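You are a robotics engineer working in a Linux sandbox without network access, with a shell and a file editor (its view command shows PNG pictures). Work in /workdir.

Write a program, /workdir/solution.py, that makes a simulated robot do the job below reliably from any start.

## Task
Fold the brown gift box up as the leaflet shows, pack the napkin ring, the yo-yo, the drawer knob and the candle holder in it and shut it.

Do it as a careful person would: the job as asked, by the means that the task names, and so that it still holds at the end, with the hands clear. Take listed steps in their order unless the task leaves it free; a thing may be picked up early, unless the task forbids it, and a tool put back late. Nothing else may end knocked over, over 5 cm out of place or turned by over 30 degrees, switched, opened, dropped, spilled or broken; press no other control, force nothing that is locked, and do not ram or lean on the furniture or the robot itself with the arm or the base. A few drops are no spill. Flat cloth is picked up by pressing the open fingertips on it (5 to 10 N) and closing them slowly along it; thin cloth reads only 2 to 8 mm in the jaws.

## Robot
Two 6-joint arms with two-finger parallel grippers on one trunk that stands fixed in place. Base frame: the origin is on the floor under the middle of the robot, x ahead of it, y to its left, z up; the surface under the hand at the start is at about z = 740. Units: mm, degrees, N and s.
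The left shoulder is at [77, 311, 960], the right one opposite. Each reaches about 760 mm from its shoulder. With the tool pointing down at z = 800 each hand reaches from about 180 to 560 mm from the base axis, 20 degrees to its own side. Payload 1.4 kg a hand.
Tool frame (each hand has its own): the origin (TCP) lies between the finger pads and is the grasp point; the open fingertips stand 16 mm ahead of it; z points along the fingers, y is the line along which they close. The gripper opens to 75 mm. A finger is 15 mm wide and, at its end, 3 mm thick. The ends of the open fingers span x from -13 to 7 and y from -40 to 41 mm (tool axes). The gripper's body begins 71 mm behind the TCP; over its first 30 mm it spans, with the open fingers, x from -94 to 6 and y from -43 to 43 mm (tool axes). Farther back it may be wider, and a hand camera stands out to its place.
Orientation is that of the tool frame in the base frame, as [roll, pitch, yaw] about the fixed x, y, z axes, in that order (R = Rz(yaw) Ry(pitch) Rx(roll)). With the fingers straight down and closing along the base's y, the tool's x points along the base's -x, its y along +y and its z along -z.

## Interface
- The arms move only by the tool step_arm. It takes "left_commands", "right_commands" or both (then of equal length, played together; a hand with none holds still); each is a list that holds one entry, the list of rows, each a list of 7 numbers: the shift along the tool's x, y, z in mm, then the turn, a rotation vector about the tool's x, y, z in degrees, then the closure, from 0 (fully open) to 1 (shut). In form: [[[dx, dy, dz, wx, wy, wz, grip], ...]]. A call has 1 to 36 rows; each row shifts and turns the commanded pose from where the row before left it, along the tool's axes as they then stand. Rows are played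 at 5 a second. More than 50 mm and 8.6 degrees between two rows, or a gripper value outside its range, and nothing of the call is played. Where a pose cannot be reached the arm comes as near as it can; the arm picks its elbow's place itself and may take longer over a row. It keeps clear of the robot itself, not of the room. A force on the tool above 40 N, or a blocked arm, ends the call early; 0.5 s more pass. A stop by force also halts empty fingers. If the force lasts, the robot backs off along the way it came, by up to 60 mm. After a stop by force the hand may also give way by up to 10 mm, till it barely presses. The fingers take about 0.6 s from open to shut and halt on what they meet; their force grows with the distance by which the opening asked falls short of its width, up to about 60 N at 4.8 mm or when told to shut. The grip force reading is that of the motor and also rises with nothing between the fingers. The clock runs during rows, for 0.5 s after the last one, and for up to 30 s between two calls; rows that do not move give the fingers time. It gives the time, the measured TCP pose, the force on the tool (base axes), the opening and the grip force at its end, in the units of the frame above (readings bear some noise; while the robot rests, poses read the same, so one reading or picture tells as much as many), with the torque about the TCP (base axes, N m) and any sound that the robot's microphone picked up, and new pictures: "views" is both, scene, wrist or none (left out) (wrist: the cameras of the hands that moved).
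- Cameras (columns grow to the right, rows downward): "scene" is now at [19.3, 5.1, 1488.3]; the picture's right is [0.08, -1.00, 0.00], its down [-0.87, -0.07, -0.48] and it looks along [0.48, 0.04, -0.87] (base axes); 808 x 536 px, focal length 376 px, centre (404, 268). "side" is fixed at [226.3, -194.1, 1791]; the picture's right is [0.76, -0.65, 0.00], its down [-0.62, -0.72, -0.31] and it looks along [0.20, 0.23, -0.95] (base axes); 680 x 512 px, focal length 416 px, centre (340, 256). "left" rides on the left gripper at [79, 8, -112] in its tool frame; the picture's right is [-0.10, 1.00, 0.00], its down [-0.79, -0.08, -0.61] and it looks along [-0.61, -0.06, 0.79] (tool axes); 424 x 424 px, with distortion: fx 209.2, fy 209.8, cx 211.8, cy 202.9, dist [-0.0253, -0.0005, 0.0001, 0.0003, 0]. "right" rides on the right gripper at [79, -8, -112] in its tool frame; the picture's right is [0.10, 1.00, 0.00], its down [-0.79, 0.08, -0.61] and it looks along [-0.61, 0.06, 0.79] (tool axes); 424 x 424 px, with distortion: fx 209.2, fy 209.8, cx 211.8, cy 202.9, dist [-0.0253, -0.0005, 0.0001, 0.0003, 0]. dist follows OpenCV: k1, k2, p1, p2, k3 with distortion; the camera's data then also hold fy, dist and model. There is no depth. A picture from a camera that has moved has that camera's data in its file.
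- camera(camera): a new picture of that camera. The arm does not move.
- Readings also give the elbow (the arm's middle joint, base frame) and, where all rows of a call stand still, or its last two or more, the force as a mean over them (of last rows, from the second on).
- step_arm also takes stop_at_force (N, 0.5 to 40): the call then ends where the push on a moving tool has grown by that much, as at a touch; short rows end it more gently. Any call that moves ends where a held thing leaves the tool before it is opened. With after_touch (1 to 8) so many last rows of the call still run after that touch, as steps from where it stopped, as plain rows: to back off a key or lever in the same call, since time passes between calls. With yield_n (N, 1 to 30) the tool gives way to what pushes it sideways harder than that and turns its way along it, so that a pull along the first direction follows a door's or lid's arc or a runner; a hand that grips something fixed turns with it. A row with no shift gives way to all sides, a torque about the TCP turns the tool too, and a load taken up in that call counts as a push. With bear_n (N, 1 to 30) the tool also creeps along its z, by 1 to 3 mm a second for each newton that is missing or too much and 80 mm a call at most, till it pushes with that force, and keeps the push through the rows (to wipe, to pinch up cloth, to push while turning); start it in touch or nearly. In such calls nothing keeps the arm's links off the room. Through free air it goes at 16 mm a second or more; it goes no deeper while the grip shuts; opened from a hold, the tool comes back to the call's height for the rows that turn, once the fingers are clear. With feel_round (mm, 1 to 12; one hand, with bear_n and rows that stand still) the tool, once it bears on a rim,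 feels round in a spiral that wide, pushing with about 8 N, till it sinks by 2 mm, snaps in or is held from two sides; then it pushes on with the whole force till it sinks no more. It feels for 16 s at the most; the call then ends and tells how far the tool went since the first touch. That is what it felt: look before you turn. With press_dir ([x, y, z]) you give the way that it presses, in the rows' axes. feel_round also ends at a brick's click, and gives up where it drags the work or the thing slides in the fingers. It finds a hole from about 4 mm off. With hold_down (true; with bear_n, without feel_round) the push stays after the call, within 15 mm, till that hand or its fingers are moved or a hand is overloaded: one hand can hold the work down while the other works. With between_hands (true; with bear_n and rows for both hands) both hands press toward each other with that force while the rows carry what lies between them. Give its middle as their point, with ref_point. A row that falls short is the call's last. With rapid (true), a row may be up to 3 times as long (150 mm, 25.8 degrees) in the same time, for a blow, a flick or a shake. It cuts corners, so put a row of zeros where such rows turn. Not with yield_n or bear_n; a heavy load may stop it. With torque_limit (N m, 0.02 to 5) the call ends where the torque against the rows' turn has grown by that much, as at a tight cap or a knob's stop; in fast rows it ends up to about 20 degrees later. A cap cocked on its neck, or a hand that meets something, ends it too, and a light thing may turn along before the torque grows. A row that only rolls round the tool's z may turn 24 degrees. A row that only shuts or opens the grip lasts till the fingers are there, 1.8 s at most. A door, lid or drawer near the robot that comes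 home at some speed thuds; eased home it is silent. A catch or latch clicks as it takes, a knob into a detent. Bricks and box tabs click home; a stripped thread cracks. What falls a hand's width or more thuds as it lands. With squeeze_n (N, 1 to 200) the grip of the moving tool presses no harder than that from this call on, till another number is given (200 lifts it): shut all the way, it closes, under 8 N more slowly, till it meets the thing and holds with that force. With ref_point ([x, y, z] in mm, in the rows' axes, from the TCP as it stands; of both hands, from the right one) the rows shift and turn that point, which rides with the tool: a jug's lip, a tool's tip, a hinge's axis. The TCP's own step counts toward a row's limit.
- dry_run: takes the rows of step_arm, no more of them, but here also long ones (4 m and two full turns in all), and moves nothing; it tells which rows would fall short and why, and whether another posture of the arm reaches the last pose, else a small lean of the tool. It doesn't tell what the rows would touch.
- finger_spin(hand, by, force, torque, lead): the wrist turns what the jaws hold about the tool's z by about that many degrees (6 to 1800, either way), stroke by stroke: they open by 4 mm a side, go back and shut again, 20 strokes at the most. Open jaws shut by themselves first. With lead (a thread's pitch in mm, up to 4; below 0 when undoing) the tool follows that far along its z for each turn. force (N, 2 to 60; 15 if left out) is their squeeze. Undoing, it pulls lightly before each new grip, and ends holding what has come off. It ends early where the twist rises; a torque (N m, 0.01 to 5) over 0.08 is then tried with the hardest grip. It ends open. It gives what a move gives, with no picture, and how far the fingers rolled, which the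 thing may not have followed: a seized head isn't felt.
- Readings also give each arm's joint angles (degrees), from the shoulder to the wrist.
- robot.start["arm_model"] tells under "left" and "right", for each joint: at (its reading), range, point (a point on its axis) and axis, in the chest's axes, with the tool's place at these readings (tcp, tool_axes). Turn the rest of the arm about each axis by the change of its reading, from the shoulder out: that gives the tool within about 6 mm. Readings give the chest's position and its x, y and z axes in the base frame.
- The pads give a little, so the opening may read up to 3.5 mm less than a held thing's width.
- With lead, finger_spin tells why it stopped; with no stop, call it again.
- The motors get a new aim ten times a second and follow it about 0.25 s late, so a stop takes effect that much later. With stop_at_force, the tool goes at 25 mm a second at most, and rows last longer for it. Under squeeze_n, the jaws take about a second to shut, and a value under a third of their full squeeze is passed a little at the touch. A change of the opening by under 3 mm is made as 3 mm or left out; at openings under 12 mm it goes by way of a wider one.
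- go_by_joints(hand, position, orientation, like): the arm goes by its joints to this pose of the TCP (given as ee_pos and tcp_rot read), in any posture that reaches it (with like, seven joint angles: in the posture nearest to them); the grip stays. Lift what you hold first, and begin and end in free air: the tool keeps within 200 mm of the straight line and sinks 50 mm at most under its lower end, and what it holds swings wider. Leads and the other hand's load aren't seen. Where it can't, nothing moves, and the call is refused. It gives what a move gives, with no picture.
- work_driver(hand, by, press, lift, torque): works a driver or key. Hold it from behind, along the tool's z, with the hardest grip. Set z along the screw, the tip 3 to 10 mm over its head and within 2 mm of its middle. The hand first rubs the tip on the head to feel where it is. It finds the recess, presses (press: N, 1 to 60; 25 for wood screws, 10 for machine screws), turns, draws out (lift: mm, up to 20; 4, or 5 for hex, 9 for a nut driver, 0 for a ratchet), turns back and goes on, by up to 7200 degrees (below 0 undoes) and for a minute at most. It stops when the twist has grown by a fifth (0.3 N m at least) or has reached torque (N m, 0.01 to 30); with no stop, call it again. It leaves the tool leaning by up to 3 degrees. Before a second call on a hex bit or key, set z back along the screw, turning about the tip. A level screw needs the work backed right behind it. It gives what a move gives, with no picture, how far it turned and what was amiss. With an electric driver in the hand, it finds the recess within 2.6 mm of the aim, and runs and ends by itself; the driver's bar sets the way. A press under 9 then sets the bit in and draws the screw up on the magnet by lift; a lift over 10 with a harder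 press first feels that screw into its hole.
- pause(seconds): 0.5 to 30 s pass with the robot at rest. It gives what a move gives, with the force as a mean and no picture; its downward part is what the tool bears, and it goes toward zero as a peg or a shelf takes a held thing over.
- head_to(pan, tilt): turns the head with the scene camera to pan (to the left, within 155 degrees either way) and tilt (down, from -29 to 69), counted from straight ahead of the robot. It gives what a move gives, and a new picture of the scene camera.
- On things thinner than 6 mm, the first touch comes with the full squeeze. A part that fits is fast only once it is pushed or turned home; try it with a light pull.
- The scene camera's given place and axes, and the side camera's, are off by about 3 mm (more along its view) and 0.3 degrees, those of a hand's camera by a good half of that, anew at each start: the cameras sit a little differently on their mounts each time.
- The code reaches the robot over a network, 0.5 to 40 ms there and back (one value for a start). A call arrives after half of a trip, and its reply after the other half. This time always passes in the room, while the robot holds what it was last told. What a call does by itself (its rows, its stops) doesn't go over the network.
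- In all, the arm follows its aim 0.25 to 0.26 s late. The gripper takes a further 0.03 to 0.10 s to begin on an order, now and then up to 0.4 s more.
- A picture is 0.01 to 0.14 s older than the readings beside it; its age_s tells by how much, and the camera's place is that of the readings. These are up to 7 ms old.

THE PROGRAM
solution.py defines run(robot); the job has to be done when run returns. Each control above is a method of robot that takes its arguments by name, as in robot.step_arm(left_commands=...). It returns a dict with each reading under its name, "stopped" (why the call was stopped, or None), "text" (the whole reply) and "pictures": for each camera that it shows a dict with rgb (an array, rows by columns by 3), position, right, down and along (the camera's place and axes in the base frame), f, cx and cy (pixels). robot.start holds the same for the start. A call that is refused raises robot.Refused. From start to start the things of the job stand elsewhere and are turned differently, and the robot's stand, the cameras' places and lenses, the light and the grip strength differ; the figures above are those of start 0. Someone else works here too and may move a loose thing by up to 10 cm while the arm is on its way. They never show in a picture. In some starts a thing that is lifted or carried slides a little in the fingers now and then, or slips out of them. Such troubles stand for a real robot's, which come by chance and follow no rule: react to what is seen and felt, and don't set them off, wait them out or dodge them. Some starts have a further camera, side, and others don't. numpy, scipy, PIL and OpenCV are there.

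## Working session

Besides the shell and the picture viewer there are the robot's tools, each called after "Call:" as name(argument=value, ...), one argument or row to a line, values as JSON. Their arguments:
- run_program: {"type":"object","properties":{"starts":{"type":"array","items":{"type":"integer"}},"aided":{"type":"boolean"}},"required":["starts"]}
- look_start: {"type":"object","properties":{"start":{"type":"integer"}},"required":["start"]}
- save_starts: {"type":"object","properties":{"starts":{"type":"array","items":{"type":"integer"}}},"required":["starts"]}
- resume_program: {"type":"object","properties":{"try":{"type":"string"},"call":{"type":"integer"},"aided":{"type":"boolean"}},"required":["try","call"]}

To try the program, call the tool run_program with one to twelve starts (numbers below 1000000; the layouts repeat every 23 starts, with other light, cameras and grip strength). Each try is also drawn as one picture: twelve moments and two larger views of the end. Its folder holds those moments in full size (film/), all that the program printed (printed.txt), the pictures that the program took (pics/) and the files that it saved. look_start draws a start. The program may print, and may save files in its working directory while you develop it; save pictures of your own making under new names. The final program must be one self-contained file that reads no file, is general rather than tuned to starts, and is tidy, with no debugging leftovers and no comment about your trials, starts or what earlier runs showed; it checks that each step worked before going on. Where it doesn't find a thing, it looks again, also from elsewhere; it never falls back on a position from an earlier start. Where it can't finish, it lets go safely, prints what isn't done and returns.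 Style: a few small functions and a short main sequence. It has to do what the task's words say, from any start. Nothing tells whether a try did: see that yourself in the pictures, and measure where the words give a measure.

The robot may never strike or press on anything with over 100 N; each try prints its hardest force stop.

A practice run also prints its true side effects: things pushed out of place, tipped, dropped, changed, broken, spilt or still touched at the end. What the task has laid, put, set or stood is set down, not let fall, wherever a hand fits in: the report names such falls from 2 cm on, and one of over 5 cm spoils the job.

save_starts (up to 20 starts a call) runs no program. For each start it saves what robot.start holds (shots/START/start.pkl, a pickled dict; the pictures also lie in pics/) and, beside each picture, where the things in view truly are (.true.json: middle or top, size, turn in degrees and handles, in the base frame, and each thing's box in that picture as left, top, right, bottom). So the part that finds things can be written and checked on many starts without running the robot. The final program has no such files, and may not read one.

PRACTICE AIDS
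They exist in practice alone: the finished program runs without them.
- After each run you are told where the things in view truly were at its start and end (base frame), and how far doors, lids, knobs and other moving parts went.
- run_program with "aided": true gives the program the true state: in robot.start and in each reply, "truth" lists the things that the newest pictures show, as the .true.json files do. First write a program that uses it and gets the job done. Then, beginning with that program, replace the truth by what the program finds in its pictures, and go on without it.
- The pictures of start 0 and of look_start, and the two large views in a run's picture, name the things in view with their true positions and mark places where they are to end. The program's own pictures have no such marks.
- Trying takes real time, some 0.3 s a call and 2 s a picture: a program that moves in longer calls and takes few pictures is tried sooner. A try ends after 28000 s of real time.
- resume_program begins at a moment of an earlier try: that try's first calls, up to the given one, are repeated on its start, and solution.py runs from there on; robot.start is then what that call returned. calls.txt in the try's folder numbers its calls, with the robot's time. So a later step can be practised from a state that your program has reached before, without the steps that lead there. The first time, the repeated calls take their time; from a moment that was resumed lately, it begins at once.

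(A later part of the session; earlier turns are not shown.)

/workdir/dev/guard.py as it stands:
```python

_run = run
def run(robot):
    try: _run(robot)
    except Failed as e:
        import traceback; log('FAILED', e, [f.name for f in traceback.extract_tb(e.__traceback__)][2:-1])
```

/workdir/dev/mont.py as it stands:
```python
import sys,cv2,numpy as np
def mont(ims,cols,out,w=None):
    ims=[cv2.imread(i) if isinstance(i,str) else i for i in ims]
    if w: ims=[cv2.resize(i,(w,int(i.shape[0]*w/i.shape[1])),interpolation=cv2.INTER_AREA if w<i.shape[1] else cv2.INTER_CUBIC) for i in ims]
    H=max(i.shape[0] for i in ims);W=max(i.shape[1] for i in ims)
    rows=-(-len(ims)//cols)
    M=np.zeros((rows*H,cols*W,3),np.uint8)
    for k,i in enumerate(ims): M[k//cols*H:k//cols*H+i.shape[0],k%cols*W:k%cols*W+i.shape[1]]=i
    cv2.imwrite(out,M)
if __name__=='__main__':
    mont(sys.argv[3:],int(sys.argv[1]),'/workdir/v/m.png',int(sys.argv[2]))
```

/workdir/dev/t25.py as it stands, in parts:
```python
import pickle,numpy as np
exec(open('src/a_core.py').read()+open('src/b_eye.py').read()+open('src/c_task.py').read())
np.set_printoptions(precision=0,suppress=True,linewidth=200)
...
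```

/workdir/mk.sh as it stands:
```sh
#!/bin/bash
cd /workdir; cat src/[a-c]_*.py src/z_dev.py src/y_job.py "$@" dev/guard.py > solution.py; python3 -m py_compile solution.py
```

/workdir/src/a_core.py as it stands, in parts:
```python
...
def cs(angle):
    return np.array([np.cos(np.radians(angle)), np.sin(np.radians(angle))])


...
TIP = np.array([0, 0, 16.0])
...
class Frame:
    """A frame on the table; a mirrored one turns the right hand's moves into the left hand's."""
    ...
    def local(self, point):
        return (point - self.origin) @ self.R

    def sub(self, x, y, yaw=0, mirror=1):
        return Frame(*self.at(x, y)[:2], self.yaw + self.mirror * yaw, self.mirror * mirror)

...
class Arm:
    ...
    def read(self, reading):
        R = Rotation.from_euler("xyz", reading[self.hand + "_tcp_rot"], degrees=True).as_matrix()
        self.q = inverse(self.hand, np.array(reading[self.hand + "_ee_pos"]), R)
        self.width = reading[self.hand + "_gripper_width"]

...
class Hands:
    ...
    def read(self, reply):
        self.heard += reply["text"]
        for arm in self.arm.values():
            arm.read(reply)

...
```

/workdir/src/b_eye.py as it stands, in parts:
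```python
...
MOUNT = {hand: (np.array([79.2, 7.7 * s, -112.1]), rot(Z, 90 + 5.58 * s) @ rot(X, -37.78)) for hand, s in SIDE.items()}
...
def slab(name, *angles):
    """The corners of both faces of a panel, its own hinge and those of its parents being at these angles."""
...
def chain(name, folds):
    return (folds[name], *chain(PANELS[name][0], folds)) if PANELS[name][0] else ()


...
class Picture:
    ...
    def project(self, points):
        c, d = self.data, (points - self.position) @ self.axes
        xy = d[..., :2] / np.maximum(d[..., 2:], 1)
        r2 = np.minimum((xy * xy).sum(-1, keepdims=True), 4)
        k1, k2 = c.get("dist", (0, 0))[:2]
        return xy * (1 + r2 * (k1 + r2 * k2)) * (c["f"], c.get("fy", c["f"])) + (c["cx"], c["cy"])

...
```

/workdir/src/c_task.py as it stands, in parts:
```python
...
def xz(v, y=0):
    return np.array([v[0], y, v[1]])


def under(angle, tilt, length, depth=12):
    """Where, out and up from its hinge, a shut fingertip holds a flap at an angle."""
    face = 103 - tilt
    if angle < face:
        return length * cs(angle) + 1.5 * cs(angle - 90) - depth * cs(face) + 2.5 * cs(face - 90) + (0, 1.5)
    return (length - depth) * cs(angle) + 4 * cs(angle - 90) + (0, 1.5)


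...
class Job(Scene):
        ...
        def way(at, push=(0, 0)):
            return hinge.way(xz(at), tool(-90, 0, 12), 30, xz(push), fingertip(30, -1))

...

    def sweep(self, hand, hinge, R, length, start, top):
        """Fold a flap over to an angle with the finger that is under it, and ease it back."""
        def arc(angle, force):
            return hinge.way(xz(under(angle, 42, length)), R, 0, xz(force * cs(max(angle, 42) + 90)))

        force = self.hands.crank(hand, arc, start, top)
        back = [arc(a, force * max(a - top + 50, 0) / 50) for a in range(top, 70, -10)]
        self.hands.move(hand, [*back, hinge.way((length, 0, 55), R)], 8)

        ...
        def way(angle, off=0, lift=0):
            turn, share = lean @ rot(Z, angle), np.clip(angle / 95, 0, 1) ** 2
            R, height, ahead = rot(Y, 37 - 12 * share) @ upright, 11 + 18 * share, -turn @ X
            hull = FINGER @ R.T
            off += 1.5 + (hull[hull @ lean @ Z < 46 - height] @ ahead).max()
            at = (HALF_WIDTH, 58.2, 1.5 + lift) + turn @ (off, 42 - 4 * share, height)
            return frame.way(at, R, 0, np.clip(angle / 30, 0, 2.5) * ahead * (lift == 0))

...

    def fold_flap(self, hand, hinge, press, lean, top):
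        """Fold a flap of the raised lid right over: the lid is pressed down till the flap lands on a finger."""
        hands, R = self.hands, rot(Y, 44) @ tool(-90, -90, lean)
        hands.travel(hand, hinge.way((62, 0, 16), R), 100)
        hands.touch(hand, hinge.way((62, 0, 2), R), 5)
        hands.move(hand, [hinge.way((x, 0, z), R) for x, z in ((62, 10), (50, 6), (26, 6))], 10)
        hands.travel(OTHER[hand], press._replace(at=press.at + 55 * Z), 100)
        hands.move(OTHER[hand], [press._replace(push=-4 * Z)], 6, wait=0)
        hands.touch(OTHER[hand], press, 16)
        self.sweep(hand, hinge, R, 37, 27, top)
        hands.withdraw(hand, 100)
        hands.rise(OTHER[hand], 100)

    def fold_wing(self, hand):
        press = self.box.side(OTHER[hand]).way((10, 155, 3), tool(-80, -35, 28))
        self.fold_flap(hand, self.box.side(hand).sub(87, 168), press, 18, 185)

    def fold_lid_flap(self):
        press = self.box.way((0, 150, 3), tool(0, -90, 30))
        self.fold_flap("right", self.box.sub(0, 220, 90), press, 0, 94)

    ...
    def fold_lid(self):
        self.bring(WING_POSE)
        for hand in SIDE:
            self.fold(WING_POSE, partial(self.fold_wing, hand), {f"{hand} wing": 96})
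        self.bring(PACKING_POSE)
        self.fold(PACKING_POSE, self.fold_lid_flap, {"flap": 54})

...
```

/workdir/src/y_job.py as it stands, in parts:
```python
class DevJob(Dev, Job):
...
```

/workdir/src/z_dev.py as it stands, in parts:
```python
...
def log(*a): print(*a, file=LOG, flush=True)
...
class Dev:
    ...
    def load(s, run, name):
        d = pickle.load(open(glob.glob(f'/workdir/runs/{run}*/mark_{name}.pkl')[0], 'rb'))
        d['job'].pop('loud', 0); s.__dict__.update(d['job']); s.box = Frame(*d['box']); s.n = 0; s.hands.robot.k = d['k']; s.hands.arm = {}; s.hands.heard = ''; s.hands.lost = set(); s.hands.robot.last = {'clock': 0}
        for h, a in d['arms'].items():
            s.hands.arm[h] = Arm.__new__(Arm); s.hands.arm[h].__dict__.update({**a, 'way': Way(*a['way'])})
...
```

```bash
cd /workdir; ./sm.py 120 | sed 's/| c[0-9]* \(slide\|carry\)[^|T]*//g'
```

```text
120_start13 #0 (0.1 -0.8 -0.2) | c24 park knob tilt 40 w34 | c46 park ring tilt 30 w42 | c68 park yo-yo tilt 20 w50 hover error l [1 11 2] | c183 cr_side L #31 LS=11 | c199 cr_side R #32 RS=12/11 | c215 side L #33 LS=84 LFE=0/-10 | c249 side R #34 LFE=0/-10 RS=78/78 | c279 ears L #35 LS=76 LBE=89 LFE=89/86 | c299 ears R #36 RS=68/67 RBE=85/87 RFE=88/87 | c319 cr_end 1 #37 BW=17/19 | c342 cr_end -1 #39 FW=22/22 | c353 roll_front click #40 FW=89/89 | c406 wing L crank 27-2:3 27-2:4 29-1:5 31-0:6 38-0:6 49-1:6 52-1:6 56-1:7 61-2:7 72-1:7 101+9:5 136-3:2 148-7:2 165-0:1 182-1:1 184+0:1 184+0:1 #42 LW=47/49 | c439 wing L crank 27-4:3 45+0:2 53+1:2 56-1:3 58-1:4 60-2:4 67-2:5 73-1:5 90+6:4 101+4:4 84-11:7 75-13:10 106-10:11 138+7:8 172-1:6 182+0:6 182+0:6 180+1:6 #43 LW=49/52 | c473 wing L crank 27-3:3 50+4:1 60-2:1 60-3:2 66+0:3 72-0:3 80+1:3 88+1:3 98+1:3 97-5:4 102-4:5 108-4:5 118-1:5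 129-2:5 140-2:5 151-2:4 164-3:4 173-3:4 174-2:5 173-2:6 172-2:7 171-1:8 169-1:10 168-0:12 166+0:12 166+0:12 165+1:12 165+1:12 165+1:12 165+1:12 165+1:12 165+1:12 164+1:12 164+1:12 165+1:12 165+1:12 164+1:12 164+1:12 165+1:12 164+1:12 164+1:12 164+1:12 164+1:12 165+1:12 #44 LW=91 | c533 wing R #45 RW=101/100 | c581 lid_flap #47 F=61/58 | c611 pack ring w42 in [17 -20] | c632 pack yo-yo w50 in [46 27] | c653 pack knob w34 in [-41 -31] | c674 pack candle w33 in [-12 25] | c694 shut #56 BW=88/87 LID=94/93 F=63/86 

120_start21 #0 (-3.1 0.8 -0.3) | c24 park ring tilt 30 w42 | c46 park yo-yo w49 | c68 park knob w34 | c128 cr_side L #28 LS=11 | c144 cr_side R #29 RS=11/11 | c160 side L #30 LS=80 | c192 side R #31 RS=80/81 | c224 ears L #32 LS=66 LBE=89 LFE=88/87 | c244 ears R #33 RS=70/69 RBE=88/88 RFE=87/86 | c264 cr_end 1 TEXT ['hover', 'hover'] ['stopped in row 6 (right hand): the force on the tool passed its limit at 40 N (the readings are from after the stop); the commanded pose is now the measured one'] 512 r hover<hover [99 22 12] e [2 -3 -5] F [1 0 0] w36.0 STOP TROUBLE an arm was stopped #34 BW=-0/0 | c275 cr_end 1 #35 BW=20/19 | c298 cr_end -1 #37 FW=22/22 | c310 roll_front click #38 FW=88/89 | c361 wing L #40 LW=91 | c398 wing R #41 RW=102/100 | c447 lid_flap crank 27-3:3 27-3:4 28-2:5 31-1:6 36-1:6 42-1:6 50-2:6 54-2:7 57-2:8 63-1:8 71-1:8 77-2:8 94+5:8 94+8:8 94+8:8 #43 F=62/60 | c478 pack ring w42 in [14 -16] | c497 pack yo-yo TROUBLE a thing is no longer where it was | c504 pack yo-yo w49 in [46 22] | c525 pack knob w34 in [-43 -16] | c546 pack candle tilt 20 w51 in None | c567 pack candle w51 in [-19 31] | c588 shut #56 BW=88/87 LID=93/94 F=64/86 

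120_start5 #0 (-5.8 3.0 0.3)(-5.8 3.0 0.3) | c24 park candle w32 | c46 park knob w34 | c66 park ring tilt 10 w42 TEXT ['hover', 'hover'] ['stopped in row 4 (left hand): the held thing left the tool; the commanded pose is now the measured one'] 123 l hover<hover [-205 166 49] e [-1 -1 -3] F [-1 -1 1] w27.3 STOP TROUBLE an arm was stopped | c132 cr_side L #28 LS=12 | c148 cr_side R #29 RS=16/13 | c164 side L #30 LS=81 | c196 side R #31 RS=80/80 | c228 ears L #32 LS=70 LBE=86 LFE=88/84 | c248 ears R #33 RS=69/68 RBE=87/90 RFE=87/85 | c268 cr_end 1 #34 BW=19/18 | c291 cr_end -1 #36 FW=22/23 | c303 roll_front click #37 FW=89/89 | c357 wing L #39 LW=91 | c394 wing R #40 RW=101/100 | c443 lid_flap #42 F=60/57 | c473 pack ring w42 in [15 -20] | c494 pack yo-yo w49 in [45 21] | c515 pack knob w34 in [-44 -15] | c536 pack candle w50 in [-21 32] | c557 shut #51 BW=89/87 LID=94/94 F=62/86 

120_start7 #0 (-9.1 -3.3 0.5)(-9.1 -3.3 0.5) | c24 park candle TROUBLE a thing is no longer where it was | c31 park candle w50 | c52 park knob tilt 20 w34 | c74 park yo-yo w49 | c96 park ring w42 | c157 cr_side L #32 (3.6 1.0 -0.1)LS=13 | c173 cr_side R #33 RS=10/11 | c189 side L #34 LS=84 | c223 side R crank 20+6:3 26+7:3 30+7:4 36+7:4 52+2:3 64-1:3 75-2:3 84-2:3 94-0:3 105+1:3 116+3:2 126+2:2 135+2:2 141+2:3 144+2:3 145+2:4 146+2:5 #35 RS=83/81 | c254 ears L #36 LS=74 LBE=88 LFE=90/87 | c273 ears R #37 RS=73/69 RBE=86/86 RFE=89/87 | c293 cr_end 1 #38 (4.7 0.4 -0.5)BW=17/19 | c315 cr_end -1 #40 FW=23/23 | c327 roll_front TEXT ['steer', 'steer'] ['stopped in row 1 (left hand): the held thing left the tool; the commanded pose is now the measured one'] click #41 (3.6 0.8 -0.7)FW=89/89 | c383 wing L crank 27-3:3 28-2:4 29-2:5 33-1:5 39-1:6 47-1:6 54-2:6 57-2:7 60-2:7 71-2:7 98+9:5 130-0:3 140-8:2 151+1:2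 171-5:1 180+0:1 184+1:1 183+1:1 #43 (5.8 -0.1 -0.9)LW=42/44 | c417 wing L crank 31-4:3 44-0:2 52-0:2 55-1:3 58-1:4 61-2:4 64-2:5 70-2:5 76-2:6 81-2:6 91-0:6 110+5:5 125+4:4 139+3:4 151+2:3 163+1:3 172+1:3 173+1:4 173+0:5 173+1:6 172+1:7 171+1:8 171+2:9 170+2:11 169+3:12 169+3:12 168+3:12 168+3:12 168+3:12 168+3:12 168+3:12 168+3:12 168+3:12 168+3:12 169+3:12 169+3:12 169+3:12 169+3:12 169+3:12 169+3:12 169+3:12 168+3:12 168+3:12 168+3:12 #44 (5.8 0.2 -0.2)LW=96 | c477 wing R #45 (6.6 -0.2 -0.6)RW=102/100 | c526 lid_flap crank 27-3:3 27-3:4 27-3:5 31-2:6 37-2:6 45-2:6 51-2:6 56-1:7 61-1:7 66-1:8 73-2:8 81-3:8 94+8:8 94+9:8 94+9:8 #47 (4.6 0.7 0.1)F=67/60 | c557 pack ring w43 #49 (4.6 0.6 0.1) in [12 -14] | c578 pack yo-yo w49 #51 (4.5 0.7 0.1) in [42 24] | c599 pack knob w34 #53 (4.8 0.4 -0.2) in [-42 -18] | c619 pack candle w33 #55 (4.7 0.3 -0.2) in [-21 25] | c640 shut #56 (4.3 -1.8 -1.0)BW=90/87 LID=86/94 F=72/85 
```

```bash
cd /workdir && cat dev/f2.py; grep -n "calib" runs/120_start13/log.txt runs/120_start7/log.txt; cat dev/show.py; grep -n "wing" -A2 runs/11[12]*/log.txt | grep -o "LW=[0-9/]*" | tr '\n' ' '
```

```text
def run(robot):
    j = DevJob(robot); H = j.hands; j.load('112_start7', 'c414'); H.quiet = False
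    log([a.shift for a in H.arm.values()])
    j.film = {'crank': ('right',)}
    j.fold_wing('right')
runs/120_start13/log.txt:4:   calib l [190, 146, 151, 138] [-0.3, -0.4, 1.2, -4.8, -1.3, -2.8] [-8.  1.  0.]
runs/120_start13/log.txt:5:   calib r [175, 134, 111, 127] [0.4, -1.4, 1.1, -2.0, 0.2, -1.3] [-2.  4.  0.]
runs/120_start13/log.txt:30:   calib l [231, 220, 173, 252] [-0.9, -0.4, 0.2, -3.8, -0.8, -3.3] [-18.  -1.   4.]
runs/120_start13/log.txt:31:   calib r [194, 226, 185, 243] [-0.2, -1.2, 1.3, -2.9, -0.7, -1.4] [-5.  1. -0.]
runs/120_start7/log.txt:4:   calib l [205, 201, 203, 234] [1.2, -0.2, -0.3, -0.6, 3.6, -3.8] [-7. -2.  0.]
runs/120_start7/log.txt:5:   calib r [187, 189, 157, 228] [-0.1, -0.6, -0.5, -2.6, -0.2, -4.0] [-21.  -2.   0.]
runs/120_start7/log.txt:26:   calib l [191, 219, 157, 202] [1.0, 0.3, -1.1, -0.1, 3.5, -3.9] [-8. -3.  1.]
runs/120_start7/log.txt:27:   calib r [184, 213, 156, 202] [-0.2, -0.6, -0.7, -2.5, -0.2, -4.1] [-22.  -2.  -2.]
import sys,glob,pickle,cv2,numpy as np
sys.path.insert(0,'/workdir/dev')
from mont import mont
# show.py run cols width spec...   spec: 3r / 3l / 3s / 3d [:x0,y0,x1,y1]
run=sorted(glob.glob('/workdir/runs/*'))[int(sys.argv[1])] if sys.argv[1].startswith('-') else glob.glob(f'/workdir/runs/{sys.argv[1]}*')[0]
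ims=[]
for s in sys.argv[4:]:
    s,*crop=s.split(':'); c={'r':'right','l':'left','s':'scene','d':'side'}[s[-1]]
    im=pickle.load(open(f'{run}/snap{int(s[:-1]):03d}_{c}.pkl','rb'))['pictures'][c]['rgb'][...,::-1].copy()
    b=list(map(int,crop[0].split(','))) if crop else {'s':(250,100,560,400),'d':(190,110,510,420)}.get(s[-1],(0,0,424,300))
    im=im[b[1]:b[3],b[0]:b[2]]; w=int(sys.argv[3])
    im=cv2.resize(im,(w,im.shape[0]*w//im.shape[1]),interpolation=cv2.INTER_CUBIC)
    im=((im/255.)**.8*255).astype('u1')
    cv2.putText(im,s,(5,20),0,.7,(0,0,255),2); ims.append(im)
mont(ims,int(sys.argv[2]),'/workdir/v/m.png')
LW=37 LW=90 LW=90 LW=90 LW=92 LW=90 LW=91 LW=91 LW=90 LW=91 
```

View /workdir/runs/120_start13/film.png

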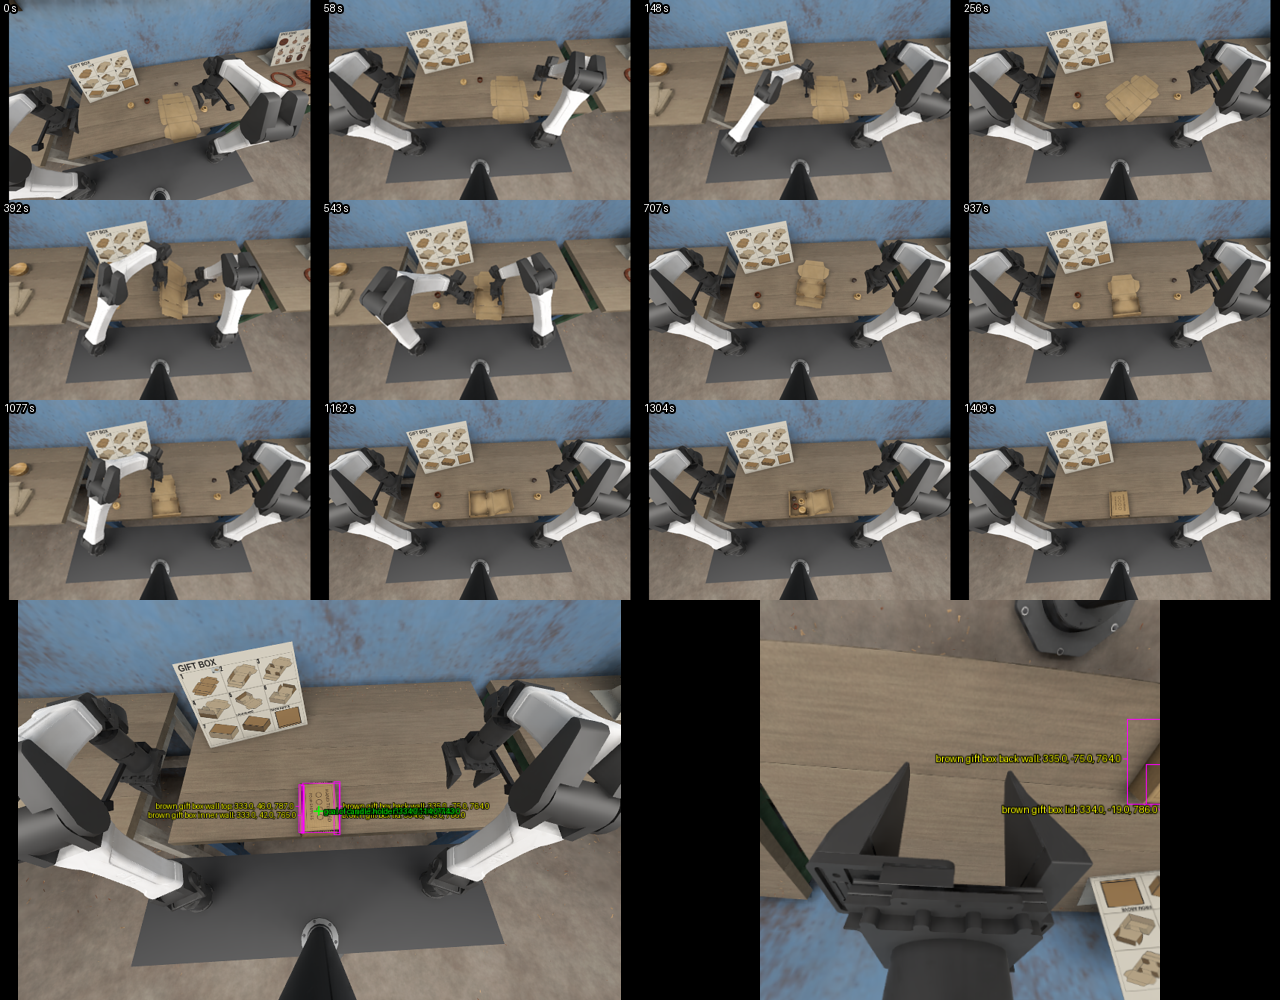

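```bash
cd /workdir && cat > dev/f2.py <<'EOF'
def run(robot):
    j = DevJob(robot); H = j.hands; j.load('120_start13', 'c406'); H.quiet = False
    log([a.shift for a in H.arm.values()])
    j.film = {'crank': ('left', 'right')}
    j.fold_wing('left')
EOF
./mk.sh dev/f2.py
```

```text
(no output)
```

Call:
resume_program(
  try="120_start13",
  call=406,
  aided=true,
)

```text
start 13: the program ran to its end; ended at 874 s after 62 calls; force stops 0; side effects: none; picture: runs/121_start13/film.png
truly, at the start (base frame, mm): brown gift box middle [426.0, -241.0, 741.0], turned 86.0 degrees; napkin ring middle [550.0, -31.0, 754.0], turned 88.0 degrees; brown gift box inside top [425.0, -241.0, 743.0], turned 86.0 degrees; yo-yo middle [536.0, 98.0, 754.0], turned 177.0 degrees; drawer knob middle [673.0, -316.0, 753.0], turned 163.0 degrees; candle holder middle [380.0, -446.0, 753.0], turned -84.0 degrees; brown gift box left lid wing middle [253.0, -331.0, 741.0], turned to 0.0 degrees (shut 90.0, open 0.0); brown gift box left back ear middle [334.0, -348.0, 741.0], turned to 0.0 degrees (shut 90.0, open 0.0); brown gift box lid middle [264.0, -228.0, 741.0], turned to -0.0 degrees (shut 90.0, open 0.0); brown gift box back wall middle [342.0, -234.0, 741.0], turned to -0.0 degrees (shut 90.0, open 0.0); brown gift box left side middle [418.0, -355.0, 741.0], turned to 0.0 degrees (shut 90.0, open 0.0); brown gift box lid flap middle [189.0, -223.0, 741.0], turned to -0.0 degrees (shut 90.0, open 0.0); brown gift box right lid wing middle [269.0, -125.0, 741.0], turned to 0.0 degrees (shut 90.0, open 0.0); brown gift box left front ear middle [504.0, -361.0, 741.0], turned to -0.0 degrees (shut 90.0, open 0.0); brown gift box right back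 ear middle [352.0, -121.0, 741.0], turned to 0.0 degrees (shut 90.0, open 0.0); brown gift box front wall middle [510.0, -247.0, 741.0], turned to -0.0 degrees (shut 90.0, open 0.0)
truly, at the end (base frame, mm): brown gift box middle [311.0, -61.0, 741.0], turned -87.0 degrees; napkin ring middle [430.0, 287.0, 754.0], turned 121.0 degrees; brown gift box inside top [313.0, -60.0, 743.0], turned -87.0 degrees; yo-yo middle [343.0, 286.0, 754.0], turned -163.0 degrees; drawer knob middle [521.0, -456.0, 753.0], turned 146.0 degrees; candle holder middle [380.0, -446.0, 753.0], turned -84.0 degrees; brown gift box lid middle [470.0, -51.0, 771.0], turned to 0.0 degrees (shut 90.0, open 0.0); brown gift box lid flap middle [541.0, -47.0, 792.0], turned to 0.1 degrees (shut 90.0, open 0.0); brown gift box right lid wing middle [478.0, -154.0, 772.0], turned to 1.4 degrees (shut 90.0, open 0.0); brown gift box back wall middle [394.0, -56.0, 748.0], turned to 16.7 degrees (shut 90.0, open 0.0); brown gift box left lid wing middle [463.0, 49.0, 781.0], turned to 38.4 degrees (shut 90.0, open 0.0); brown gift box right back ear middle [375.0, -123.0, 764.0], turned to 86.5 degrees (shut 90.0, open 0.0); brown gift box left back ear middle [367.0, 9.0, 764.0], turned to 86.8 degrees (shut 90.0, open 0.0); brown gift box right side middle [317.0, -152.0, 764.0], turned to 89.0 degrees (shut 90.0, open 0.0); brown gift box left side middle [306.0, 31.0, 764.0], turned to 89.0 degrees (shut 90.0, open 0.0); brown gift box wall top middle [253.0, -64.0, 787.0], turned to 87.3 degrees (shut 90.0, open 0.0)
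truly, parts that move: brown gift box left lid wing turns from 90 (shut) to 0 (open) degrees: 0 at the start, 0 to 81.4 on the way, 38.4 at the end; brown gift box left back ear turns from 90 (shut) to 0 (open) degrees: 0 at the start, -27.8 to 165 on the way, 86.8 at the end; brown gift box lid turns from 90 (shut) to 0 (open) degrees: -0 at the start, -0.9 to 1.2 on the way, 0 at the end; brown gift box back wall turns from 90 (shut) to 0 (open) degrees: -0 at the start, -0.2 to 29 on the way, 16.7 at the end; brown gift box left side turns from 90 (shut) to 0 (open) degrees: 0 at the start, 0 to 146.4 on the way, 89 at the end; brown gift box lid flap turns from 90 (shut) to 0 (open) degrees: -0 at the start, -0 to 0.1 on the way, 0.1 at the end; brown gift box right lid wing turns from 90 (shut) to 0 (open) degrees: 0 at the start, 0 to 3 on the way, 1.4 at the end; brown gift box left front ear turns from 90 (shut) to 0 (open) degrees: -0 at the start, -27.8 to 162.4 on the way, 89.6 at the end
```

```bash
cd /workdir && cat runs/121_start13/log.txt | cut -c1-220; python3 dev/show.py 121_start13 4 380 0l 6l 12l 18l 1r 7r 13r 19r 14l 16l 20l 22l
```

```text
[array([-18.,  -1.,  -2.]), array([-5.,  1., -0.])]
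   height l 1.7
830 l fold_flap<fold_wing [-115.  165.    4.] e [-2. -3. -2.] F [-1. -3.  1.] w0.0 
838 r fold_flap<fold_wing [ 10. 148.   7.] e [-0. -7.  4.] F [ 1. -1. 10.] w0.0 
   height r -3.7
   #0 BW=16 IW=92 LBE=87 LS=89 LW=32 RBE=86 RS=89
   #1 BW=16 IW=92 LBE=87 LS=89 LW=32 RBE=86 RS=89
   #2 BW=16 IW=92 LBE=87 LS=89 LW=34 RBE=86 RS=89
   #3 BW=16 IW=92 LBE=87 LS=89 LW=34 RBE=86 RS=89
   #4 BW=16 IW=92 LBE=87 LS=89 LW=36 RBE=86 RS=89
   #5 BW=16 IW=92 LBE=87 LS=89 LW=36 RBE=86 RS=89
   #6 BW=16 IW=92 LBE=87 LS=89 LW=40 RBE=86 RS=89
   #7 BW=16 IW=92 LBE=87 LS=89 LW=40 RBE=86 RS=89
   #8 BW=16 IW=92 LBE=87 LS=89 LW=49 RBE=86 RS=89
   #9 BW=16 IW=92 LBE=87 LS=89 LW=49 RBE=86 RS=89
   #10 BW=16 IW=92 LBE=87 LS=89 LW=57 RBE=86 RS=89
   #11 BW=16 IW=92 LBE=87 LS=89 LW=57 RBE=86 RS=89
   #12 BW=16 IW=92 LBE=87 LS=89 LW=63 RBE=86 RS=89
   #13 BW=16 IW=92 LBE=87 LS=89 LW=63 RBE=86 RS=89
   #14 BW=16 IW=92 LBE=87 LS=89 LW=80 RBE=86 RS=89
   #15 BW=16 IW=92 LBE=87 LS=89 LW=81 RBE=86 RS=89
   #16 BW=16 IW=92 LBE=87 LS=89 LW=40 RBE=86 RS=89
   #17 BW=16 IW=92 LBE=87 LS=89 LW=40 RBE=86 RS=89
   #18 BW=16 IW=92 LBE=87 LS=89 LW=38 RBE=86 RS=89
   #19 BW=16 IW=92 LBE=87 LS=89 LW=38 RBE=86 RS=89
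   #20 BW=16 IW=92 LBE=87 LS=89 LW=38 RBE=86 RS=89
   #21 BW=16 IW=92 LBE=87 LS=89 LW=38 RBE=86 RS=89
   #22 BW=16 IW=92 LBE=87 LS=89 LW=38 RBE=86 RS=89
   #23 BW=16 IW=92 LBE=87 LS=89 LW=38 RBE=86 RS=89
   #24 BW=16 IW=92 LBE=87 LS=89 LW=38 RBE=86 RS=89
   #25 BW=16 IW=92 LBE=87 LS=89 LW=38 RBE=86 RS=89
   #26 BW=16 IW=92 LBE=87 LS=89 LW=38 RBE=86 RS=89
   #27 BW=16 IW=92 LBE=87 LS=89 LW=38 RBE=86 RS=89
   #28 BW=16 IW=92 LBE=87 LS=89 LW=38 RBE=86 RS=89
   #29 BW=16 IW=92 LBE=87 LS=89 LW=38 RBE=86 RS=89
   #30 BW=16 IW=92 LBE=87 LS=89 LW=38 RBE=86 RS=89
   #31 BW=16 IW=92 LBE=87 LS=89 LW=38 RBE=86 RS=89
   crank 27-3:3 27-2:4 28-1:5 30-1:6 32-0:6 41-1:6 50-2:6 54-2:7 71+1:6 111+21:3 141-18:1 158+2:1 169+0:1 184-1:1 184-0:1 184+0:1
865 l sweep<fold_flap [-125.  166.   52.] e [-1. -2. -3.] F [ 2.  3. -2.] w0.0 
```

View /workdir/v/m.png

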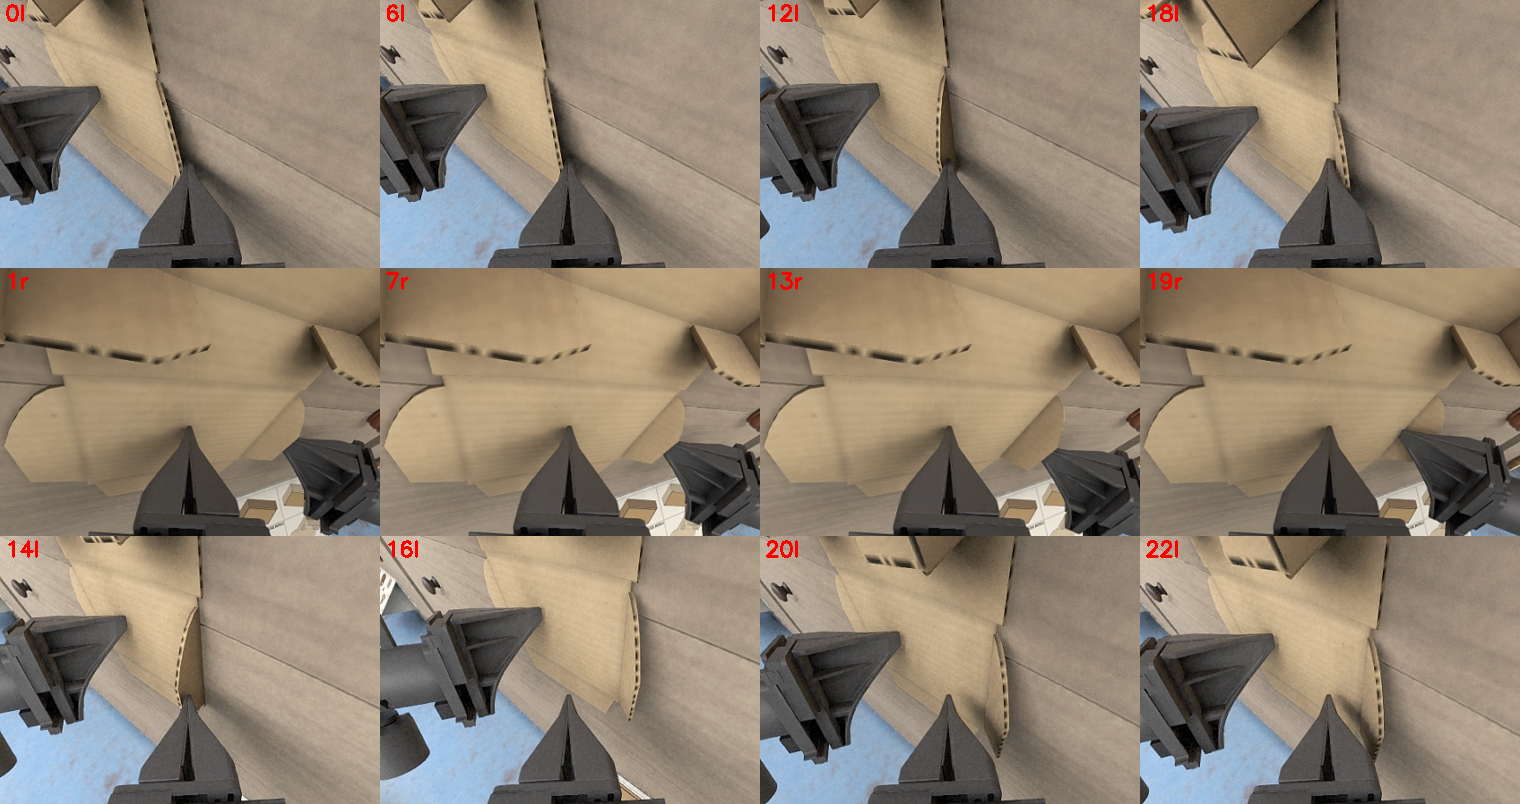

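```bash
cd /workdir && cat > dev/t30.py <<'EOF'
import sys, pickle, glob
exec(open('/workdir/src/a_core.py').read() + open('/workdir/src/b_eye.py').read())
sys.path.insert(0,'/workdir/dev')
from mont import mont
run, mark = sys.argv[1], sys.argv[2]
d = pickle.load(open(f'/workdir/runs/{mark}.pkl','rb')); box = Frame(*d['box']); folds = dict(d['job']['folds'])
ims=[]
for spec in sys.argv[3:]:
    s, *ch = spec.split(':'); c={'r':'right','l':'left'}[s[-1]]
    r = pickle.load(open(f'/workdir/runs/{run}/snap{int(s[:-1]):03d}_{c}.pkl','rb'))
    P = Picture(r['pictures'][c]); P.position, P.axes = r['mount']
    f = dict(folds); f['back wall']=0
    for x in ch:
        k,v = x.split('='); f[{'LW':'left wing','RW':'right wing','BW':'back wall'}[k]] = float(v)
    im = cv2.resize(r['pictures'][c]['rgb'][...,::-1], None, fx=3, fy=3, interpolation=cv2.INTER_CUBIC)
    for n in ('lid','left wing','right wing','flap','back wall','left side','right side','left back ear'):
        pts = slab(n,*chain(n,f))[1::2] @ box.R.T + box.origin
        dense = np.concatenate([np.linspace(a,b,12) for a,b in zip(pts,np.roll(pts,-1,0))])
        cv2.polylines(im,[(3*P.project(dense)).astype('i4')],True,(0,0,255),1)
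    R = P.axes @ MOUNT[c][1].T; p = P.position - R @ MOUNT[c][0]
    for t in ((6,0,16),(-6,0,16)):
        cv2.circle(im, tuple((3*P.project(p+R@np.array(t))).astype(int)), 3,(0,255,0),-1)
    print(s,'tip',box.local(p+R@TIP).round(1))
    ims.append(im[0:800,200:1000])
mont(ims,2,'/workdir/v/m.png')
EOF
python3 dev/t30.py 121_start13 120_start13/mark_c406 12l:LW=63 14l:LW=80
```

```text
12l tip [-105.1  166.3   15.9]
14l tip [-99.6 168.3  23.3]
```

View /workdir/v/m.png

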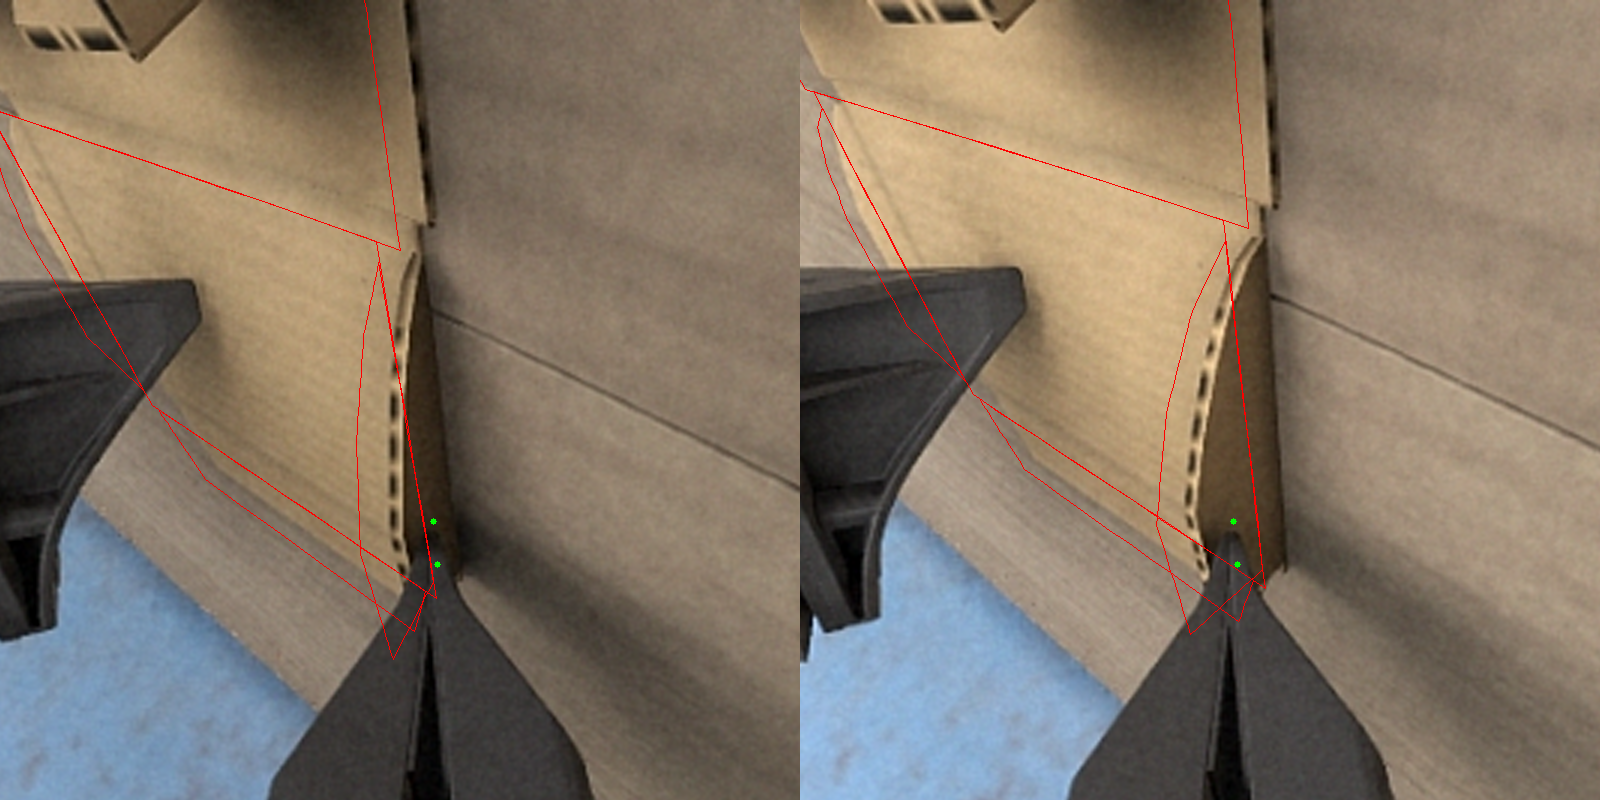

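```bash
cd /workdir && sed -i 's/ims.append(im\[0:800,200:1000\])/ims.append(cv2.resize(im[0:850],None,fx=.62,fy=.62,interpolation=cv2.INTER_AREA))/' dev/t30.py && python3 dev/t30.py 121_start13 120_start13/mark_c406 0l:LW=32 1r:LW=32 18l:LW=38 19r:LW=38; grep -A1 "carry" runs/120_start13/log.txt | tail -8
```

```text
0l tip [-115.5  165.3    2.3]
1r tip [  7.2 150.4   6.7]
18l tip [-82.3 160.3   5. ]
19r tip [  7.1 150.5   6.7]
656s c331 carry
   #38 [ 448. -106.  258.] (-3.4 0.5 -0.1) [DK CH NR Y]
--
796s c395 carry
   #41 [312. -59. 274.] (-1.8 -1.0 0.8) [DK CH NR Y]
--
1081s c569 carry
   hover error l [-3. -3. -4.]
```

View /workdir/v/m.png

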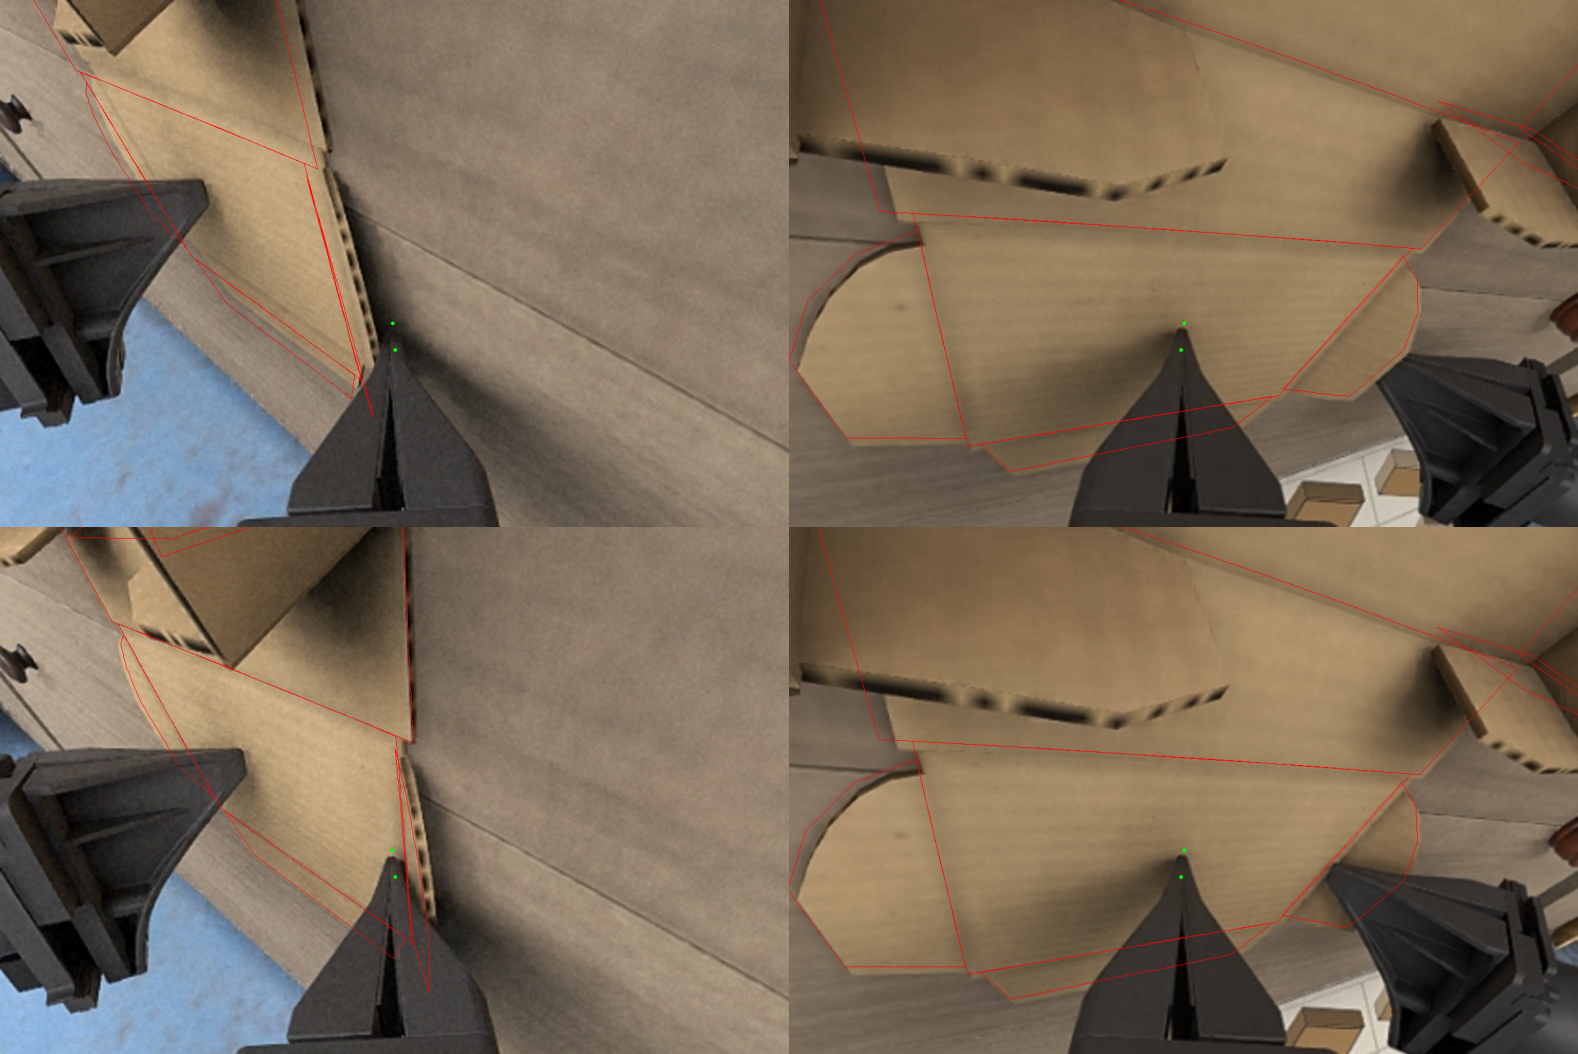

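```bash
cd /workdir && python3 - <<'EOF'
import re
p='src/c_task.py'; s=open(p).read()
s=s.replace('''    def sweep(self, hand, hinge, R, length, start, top):
        """Fold a flap over to an angle with the finger that is under it, and ease it back."""
        def arc(angle, force):
            return hinge.way(xz(under(angle, 42, length)), R, 0, xz(force * cs(max(angle, 42) + 90)))
''','''    def sweep(self, hand, hinge, R, length, start, top, dip=0):
        """Fold a flap over to an angle with the finger that is under it, and ease it back.

        The finger dips so much deeper while the flap stands upright, where it would slip off most easily."""
        def arc(angle, force):
            depth = 12 + np.interp(angle, (27, 55, 115, 150), (0, dip, dip, 0))
            return hinge.way(xz(under(angle, 42, length, depth)), R, 0, xz(force * cs(max(angle, 42) + 90)))
''')
s=s.replace("def fold_flap(self, hand, hinge, press, lean, top):","def fold_flap(self, hand, hinge, press, lean, top, dip):")
s=s.replace("self.sweep(hand, hinge, R, 37, 27, top)","self.sweep(hand, hinge, R, 37, 27, top, dip)")
s=s.replace("sub(87, 168), press, 18, 185)","sub(87, 168), press, 18, 185, 6)")
s=s.replace("self.box.sub(0, 220, 90), press, 0, 94)","self.box.sub(0, 220, 90), press, 0, 94, 2)")
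open(p,'w').write(s)
EOF
cat > dev/f2.py <<'EOF'
def run(robot):
    j = DevJob(robot); H = j.hands
    j.load(*(('120_start13', 'c406') if abs(robot.start['clock'] - 820) < 25 else ('120_start7', 'c383'))); H.cranks = 1
    log(robot.start['clock'])
    j.fold_lid()
EOF
grep "c406\|c383" runs/120_start13/log.txt runs/120_start7/log.txt; ./mk.sh dev/f2.py
```

```text
runs/120_start13/log.txt:820s c406 fold_wing left
runs/120_start7/log.txt:734s c383 fold_wing left
```

Call:
resume_program(
  try="120_start13",
  call=406,
  aided=true,
)

```text
start 13: the program ran to its end; ended at 1066 s after 161 calls; force stops 0; side effects: none; picture: runs/122_start13/film.png
truly, at the start (base frame, mm): brown gift box middle [426.0, -241.0, 741.0], turned 86.0 degrees; napkin ring middle [550.0, -31.0, 754.0], turned 88.0 degrees; brown gift box inside top [425.0, -241.0, 743.0], turned 86.0 degrees; yo-yo middle [536.0, 98.0, 754.0], turned 177.0 degrees; drawer knob middle [673.0, -316.0, 753.0], turned 163.0 degrees; candle holder middle [380.0, -446.0, 753.0], turned -84.0 degrees; brown gift box left lid wing middle [253.0, -331.0, 741.0], turned to 0.0 degrees (shut 90.0, open 0.0); brown gift box left back ear middle [334.0, -348.0, 741.0], turned to 0.0 degrees (shut 90.0, open 0.0); brown gift box lid middle [264.0, -228.0, 741.0], turned to -0.0 degrees (shut 90.0, open 0.0); brown gift box back wall middle [342.0, -234.0, 741.0], turned to -0.0 degrees (shut 90.0, open 0.0); brown gift box left side middle [418.0, -355.0, 741.0], turned to 0.0 degrees (shut 90.0, open 0.0); brown gift box lid flap middle [189.0, -223.0, 741.0], turned to -0.0 degrees (shut 90.0, open 0.0); brown gift box right lid wing middle [269.0, -125.0, 741.0], turned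 to 0.0 degrees (shut 90.0, open 0.0); brown gift box left front ear middle [504.0, -361.0, 741.0], turned to -0.0 degrees (shut 90.0, open 0.0); brown gift box right back ear middle [352.0, -121.0, 741.0], turned to 0.0 degrees (shut 90.0, open 0.0); brown gift box front wall middle [510.0, -247.0, 741.0], turned to -0.0 degrees (shut 90.0, open 0.0)
truly, at the end (base frame, mm): brown gift box middle [343.0, -6.0, 741.0], turned -179.0 degrees; napkin ring middle [430.0, 287.0, 754.0], turned 121.0 degrees; brown gift box inside top [343.0, -8.0, 743.0], turned -179.0 degrees; yo-yo middle [343.0, 286.0, 754.0], turned -163.0 degrees; drawer knob middle [521.0, -456.0, 753.0], turned 146.0 degrees; candle holder middle [380.0, -446.0, 753.0], turned -84.0 degrees; brown gift box lid flap middle [345.0, -226.0, 804.0], turned to 51.4 degrees (shut 90.0, open 0.0); brown gift box right lid wing middle [261.0, -164.0, 787.0], turned to 103.5 degrees (shut 90.0, open 0.0); brown gift box lid middle [345.0, -165.0, 771.0], turned to 0.0 degrees (shut 90.0, open 0.0); brown gift box left lid wing middle [428.0, -162.0, 787.0], turned to 103.4 degrees (shut 90.0, open 0.0); brown gift box back wall middle [344.0, -89.0, 748.0], turned to 16.9 degrees (shut 90.0, open 0.0); brown gift box right back ear middle [277.0, -67.0, 764.0], turned to 86.4 degrees (shut 90.0, open 0.0); brown gift box wall top middle [342.0, 52.0, 787.0], turned to 87.2 degrees (shut 90.0, open 0.0); brown gift box front wall middle [342.0, 56.0, 764.0], turned to 89.3 degrees (shut 90.0, open 0.0); brown gift box left back ear middle [410.0, -65.0, 764.0], turned to 86.7 degrees (shut 90.0, open 0.0); brown gift box inner wall middle [342.0, 49.0, 765.0], turned to 91.9 degrees (shut 90.0, open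 0.0)
truly, parts that move: brown gift box left lid wing turns from 90 (shut) to 0 (open) degrees: 0 at the start, 0 to 172 on the way, 103.4 at the end; brown gift box left back ear turns from 90 (shut) to 0 (open) degrees: 0 at the start, 0 to 86.8 on the way, 86.7 at the end; brown gift box lid turns from 90 (shut) to 0 (open) degrees: -0 at the start, -0.9 to 7.5 on the way, 0 at the end; brown gift box back wall turns from 90 (shut) to 0 (open) degrees: -0 at the start, -0 to 16.9 on the way, 16.9 at the end; brown gift box left side turns from 90 (shut) to 0 (open) degrees: 0 at the start, 0 to 89.5 on the way, 89.5 at the end; brown gift box lid flap turns from 90 (shut) to 0 (open) degrees: -0 at the start, -0 to 95.9 on the way, 51.4 at the end; brown gift box right lid wing turns from 90 (shut) to 0 (open) degrees: 0 at the start, 0 to 172 on the way, 103.5 at the end; brown gift box left front ear turns from 90 (shut) to 0 (open) degrees: -0 at the start, -0 to -0 on the way, -0 at the end
```

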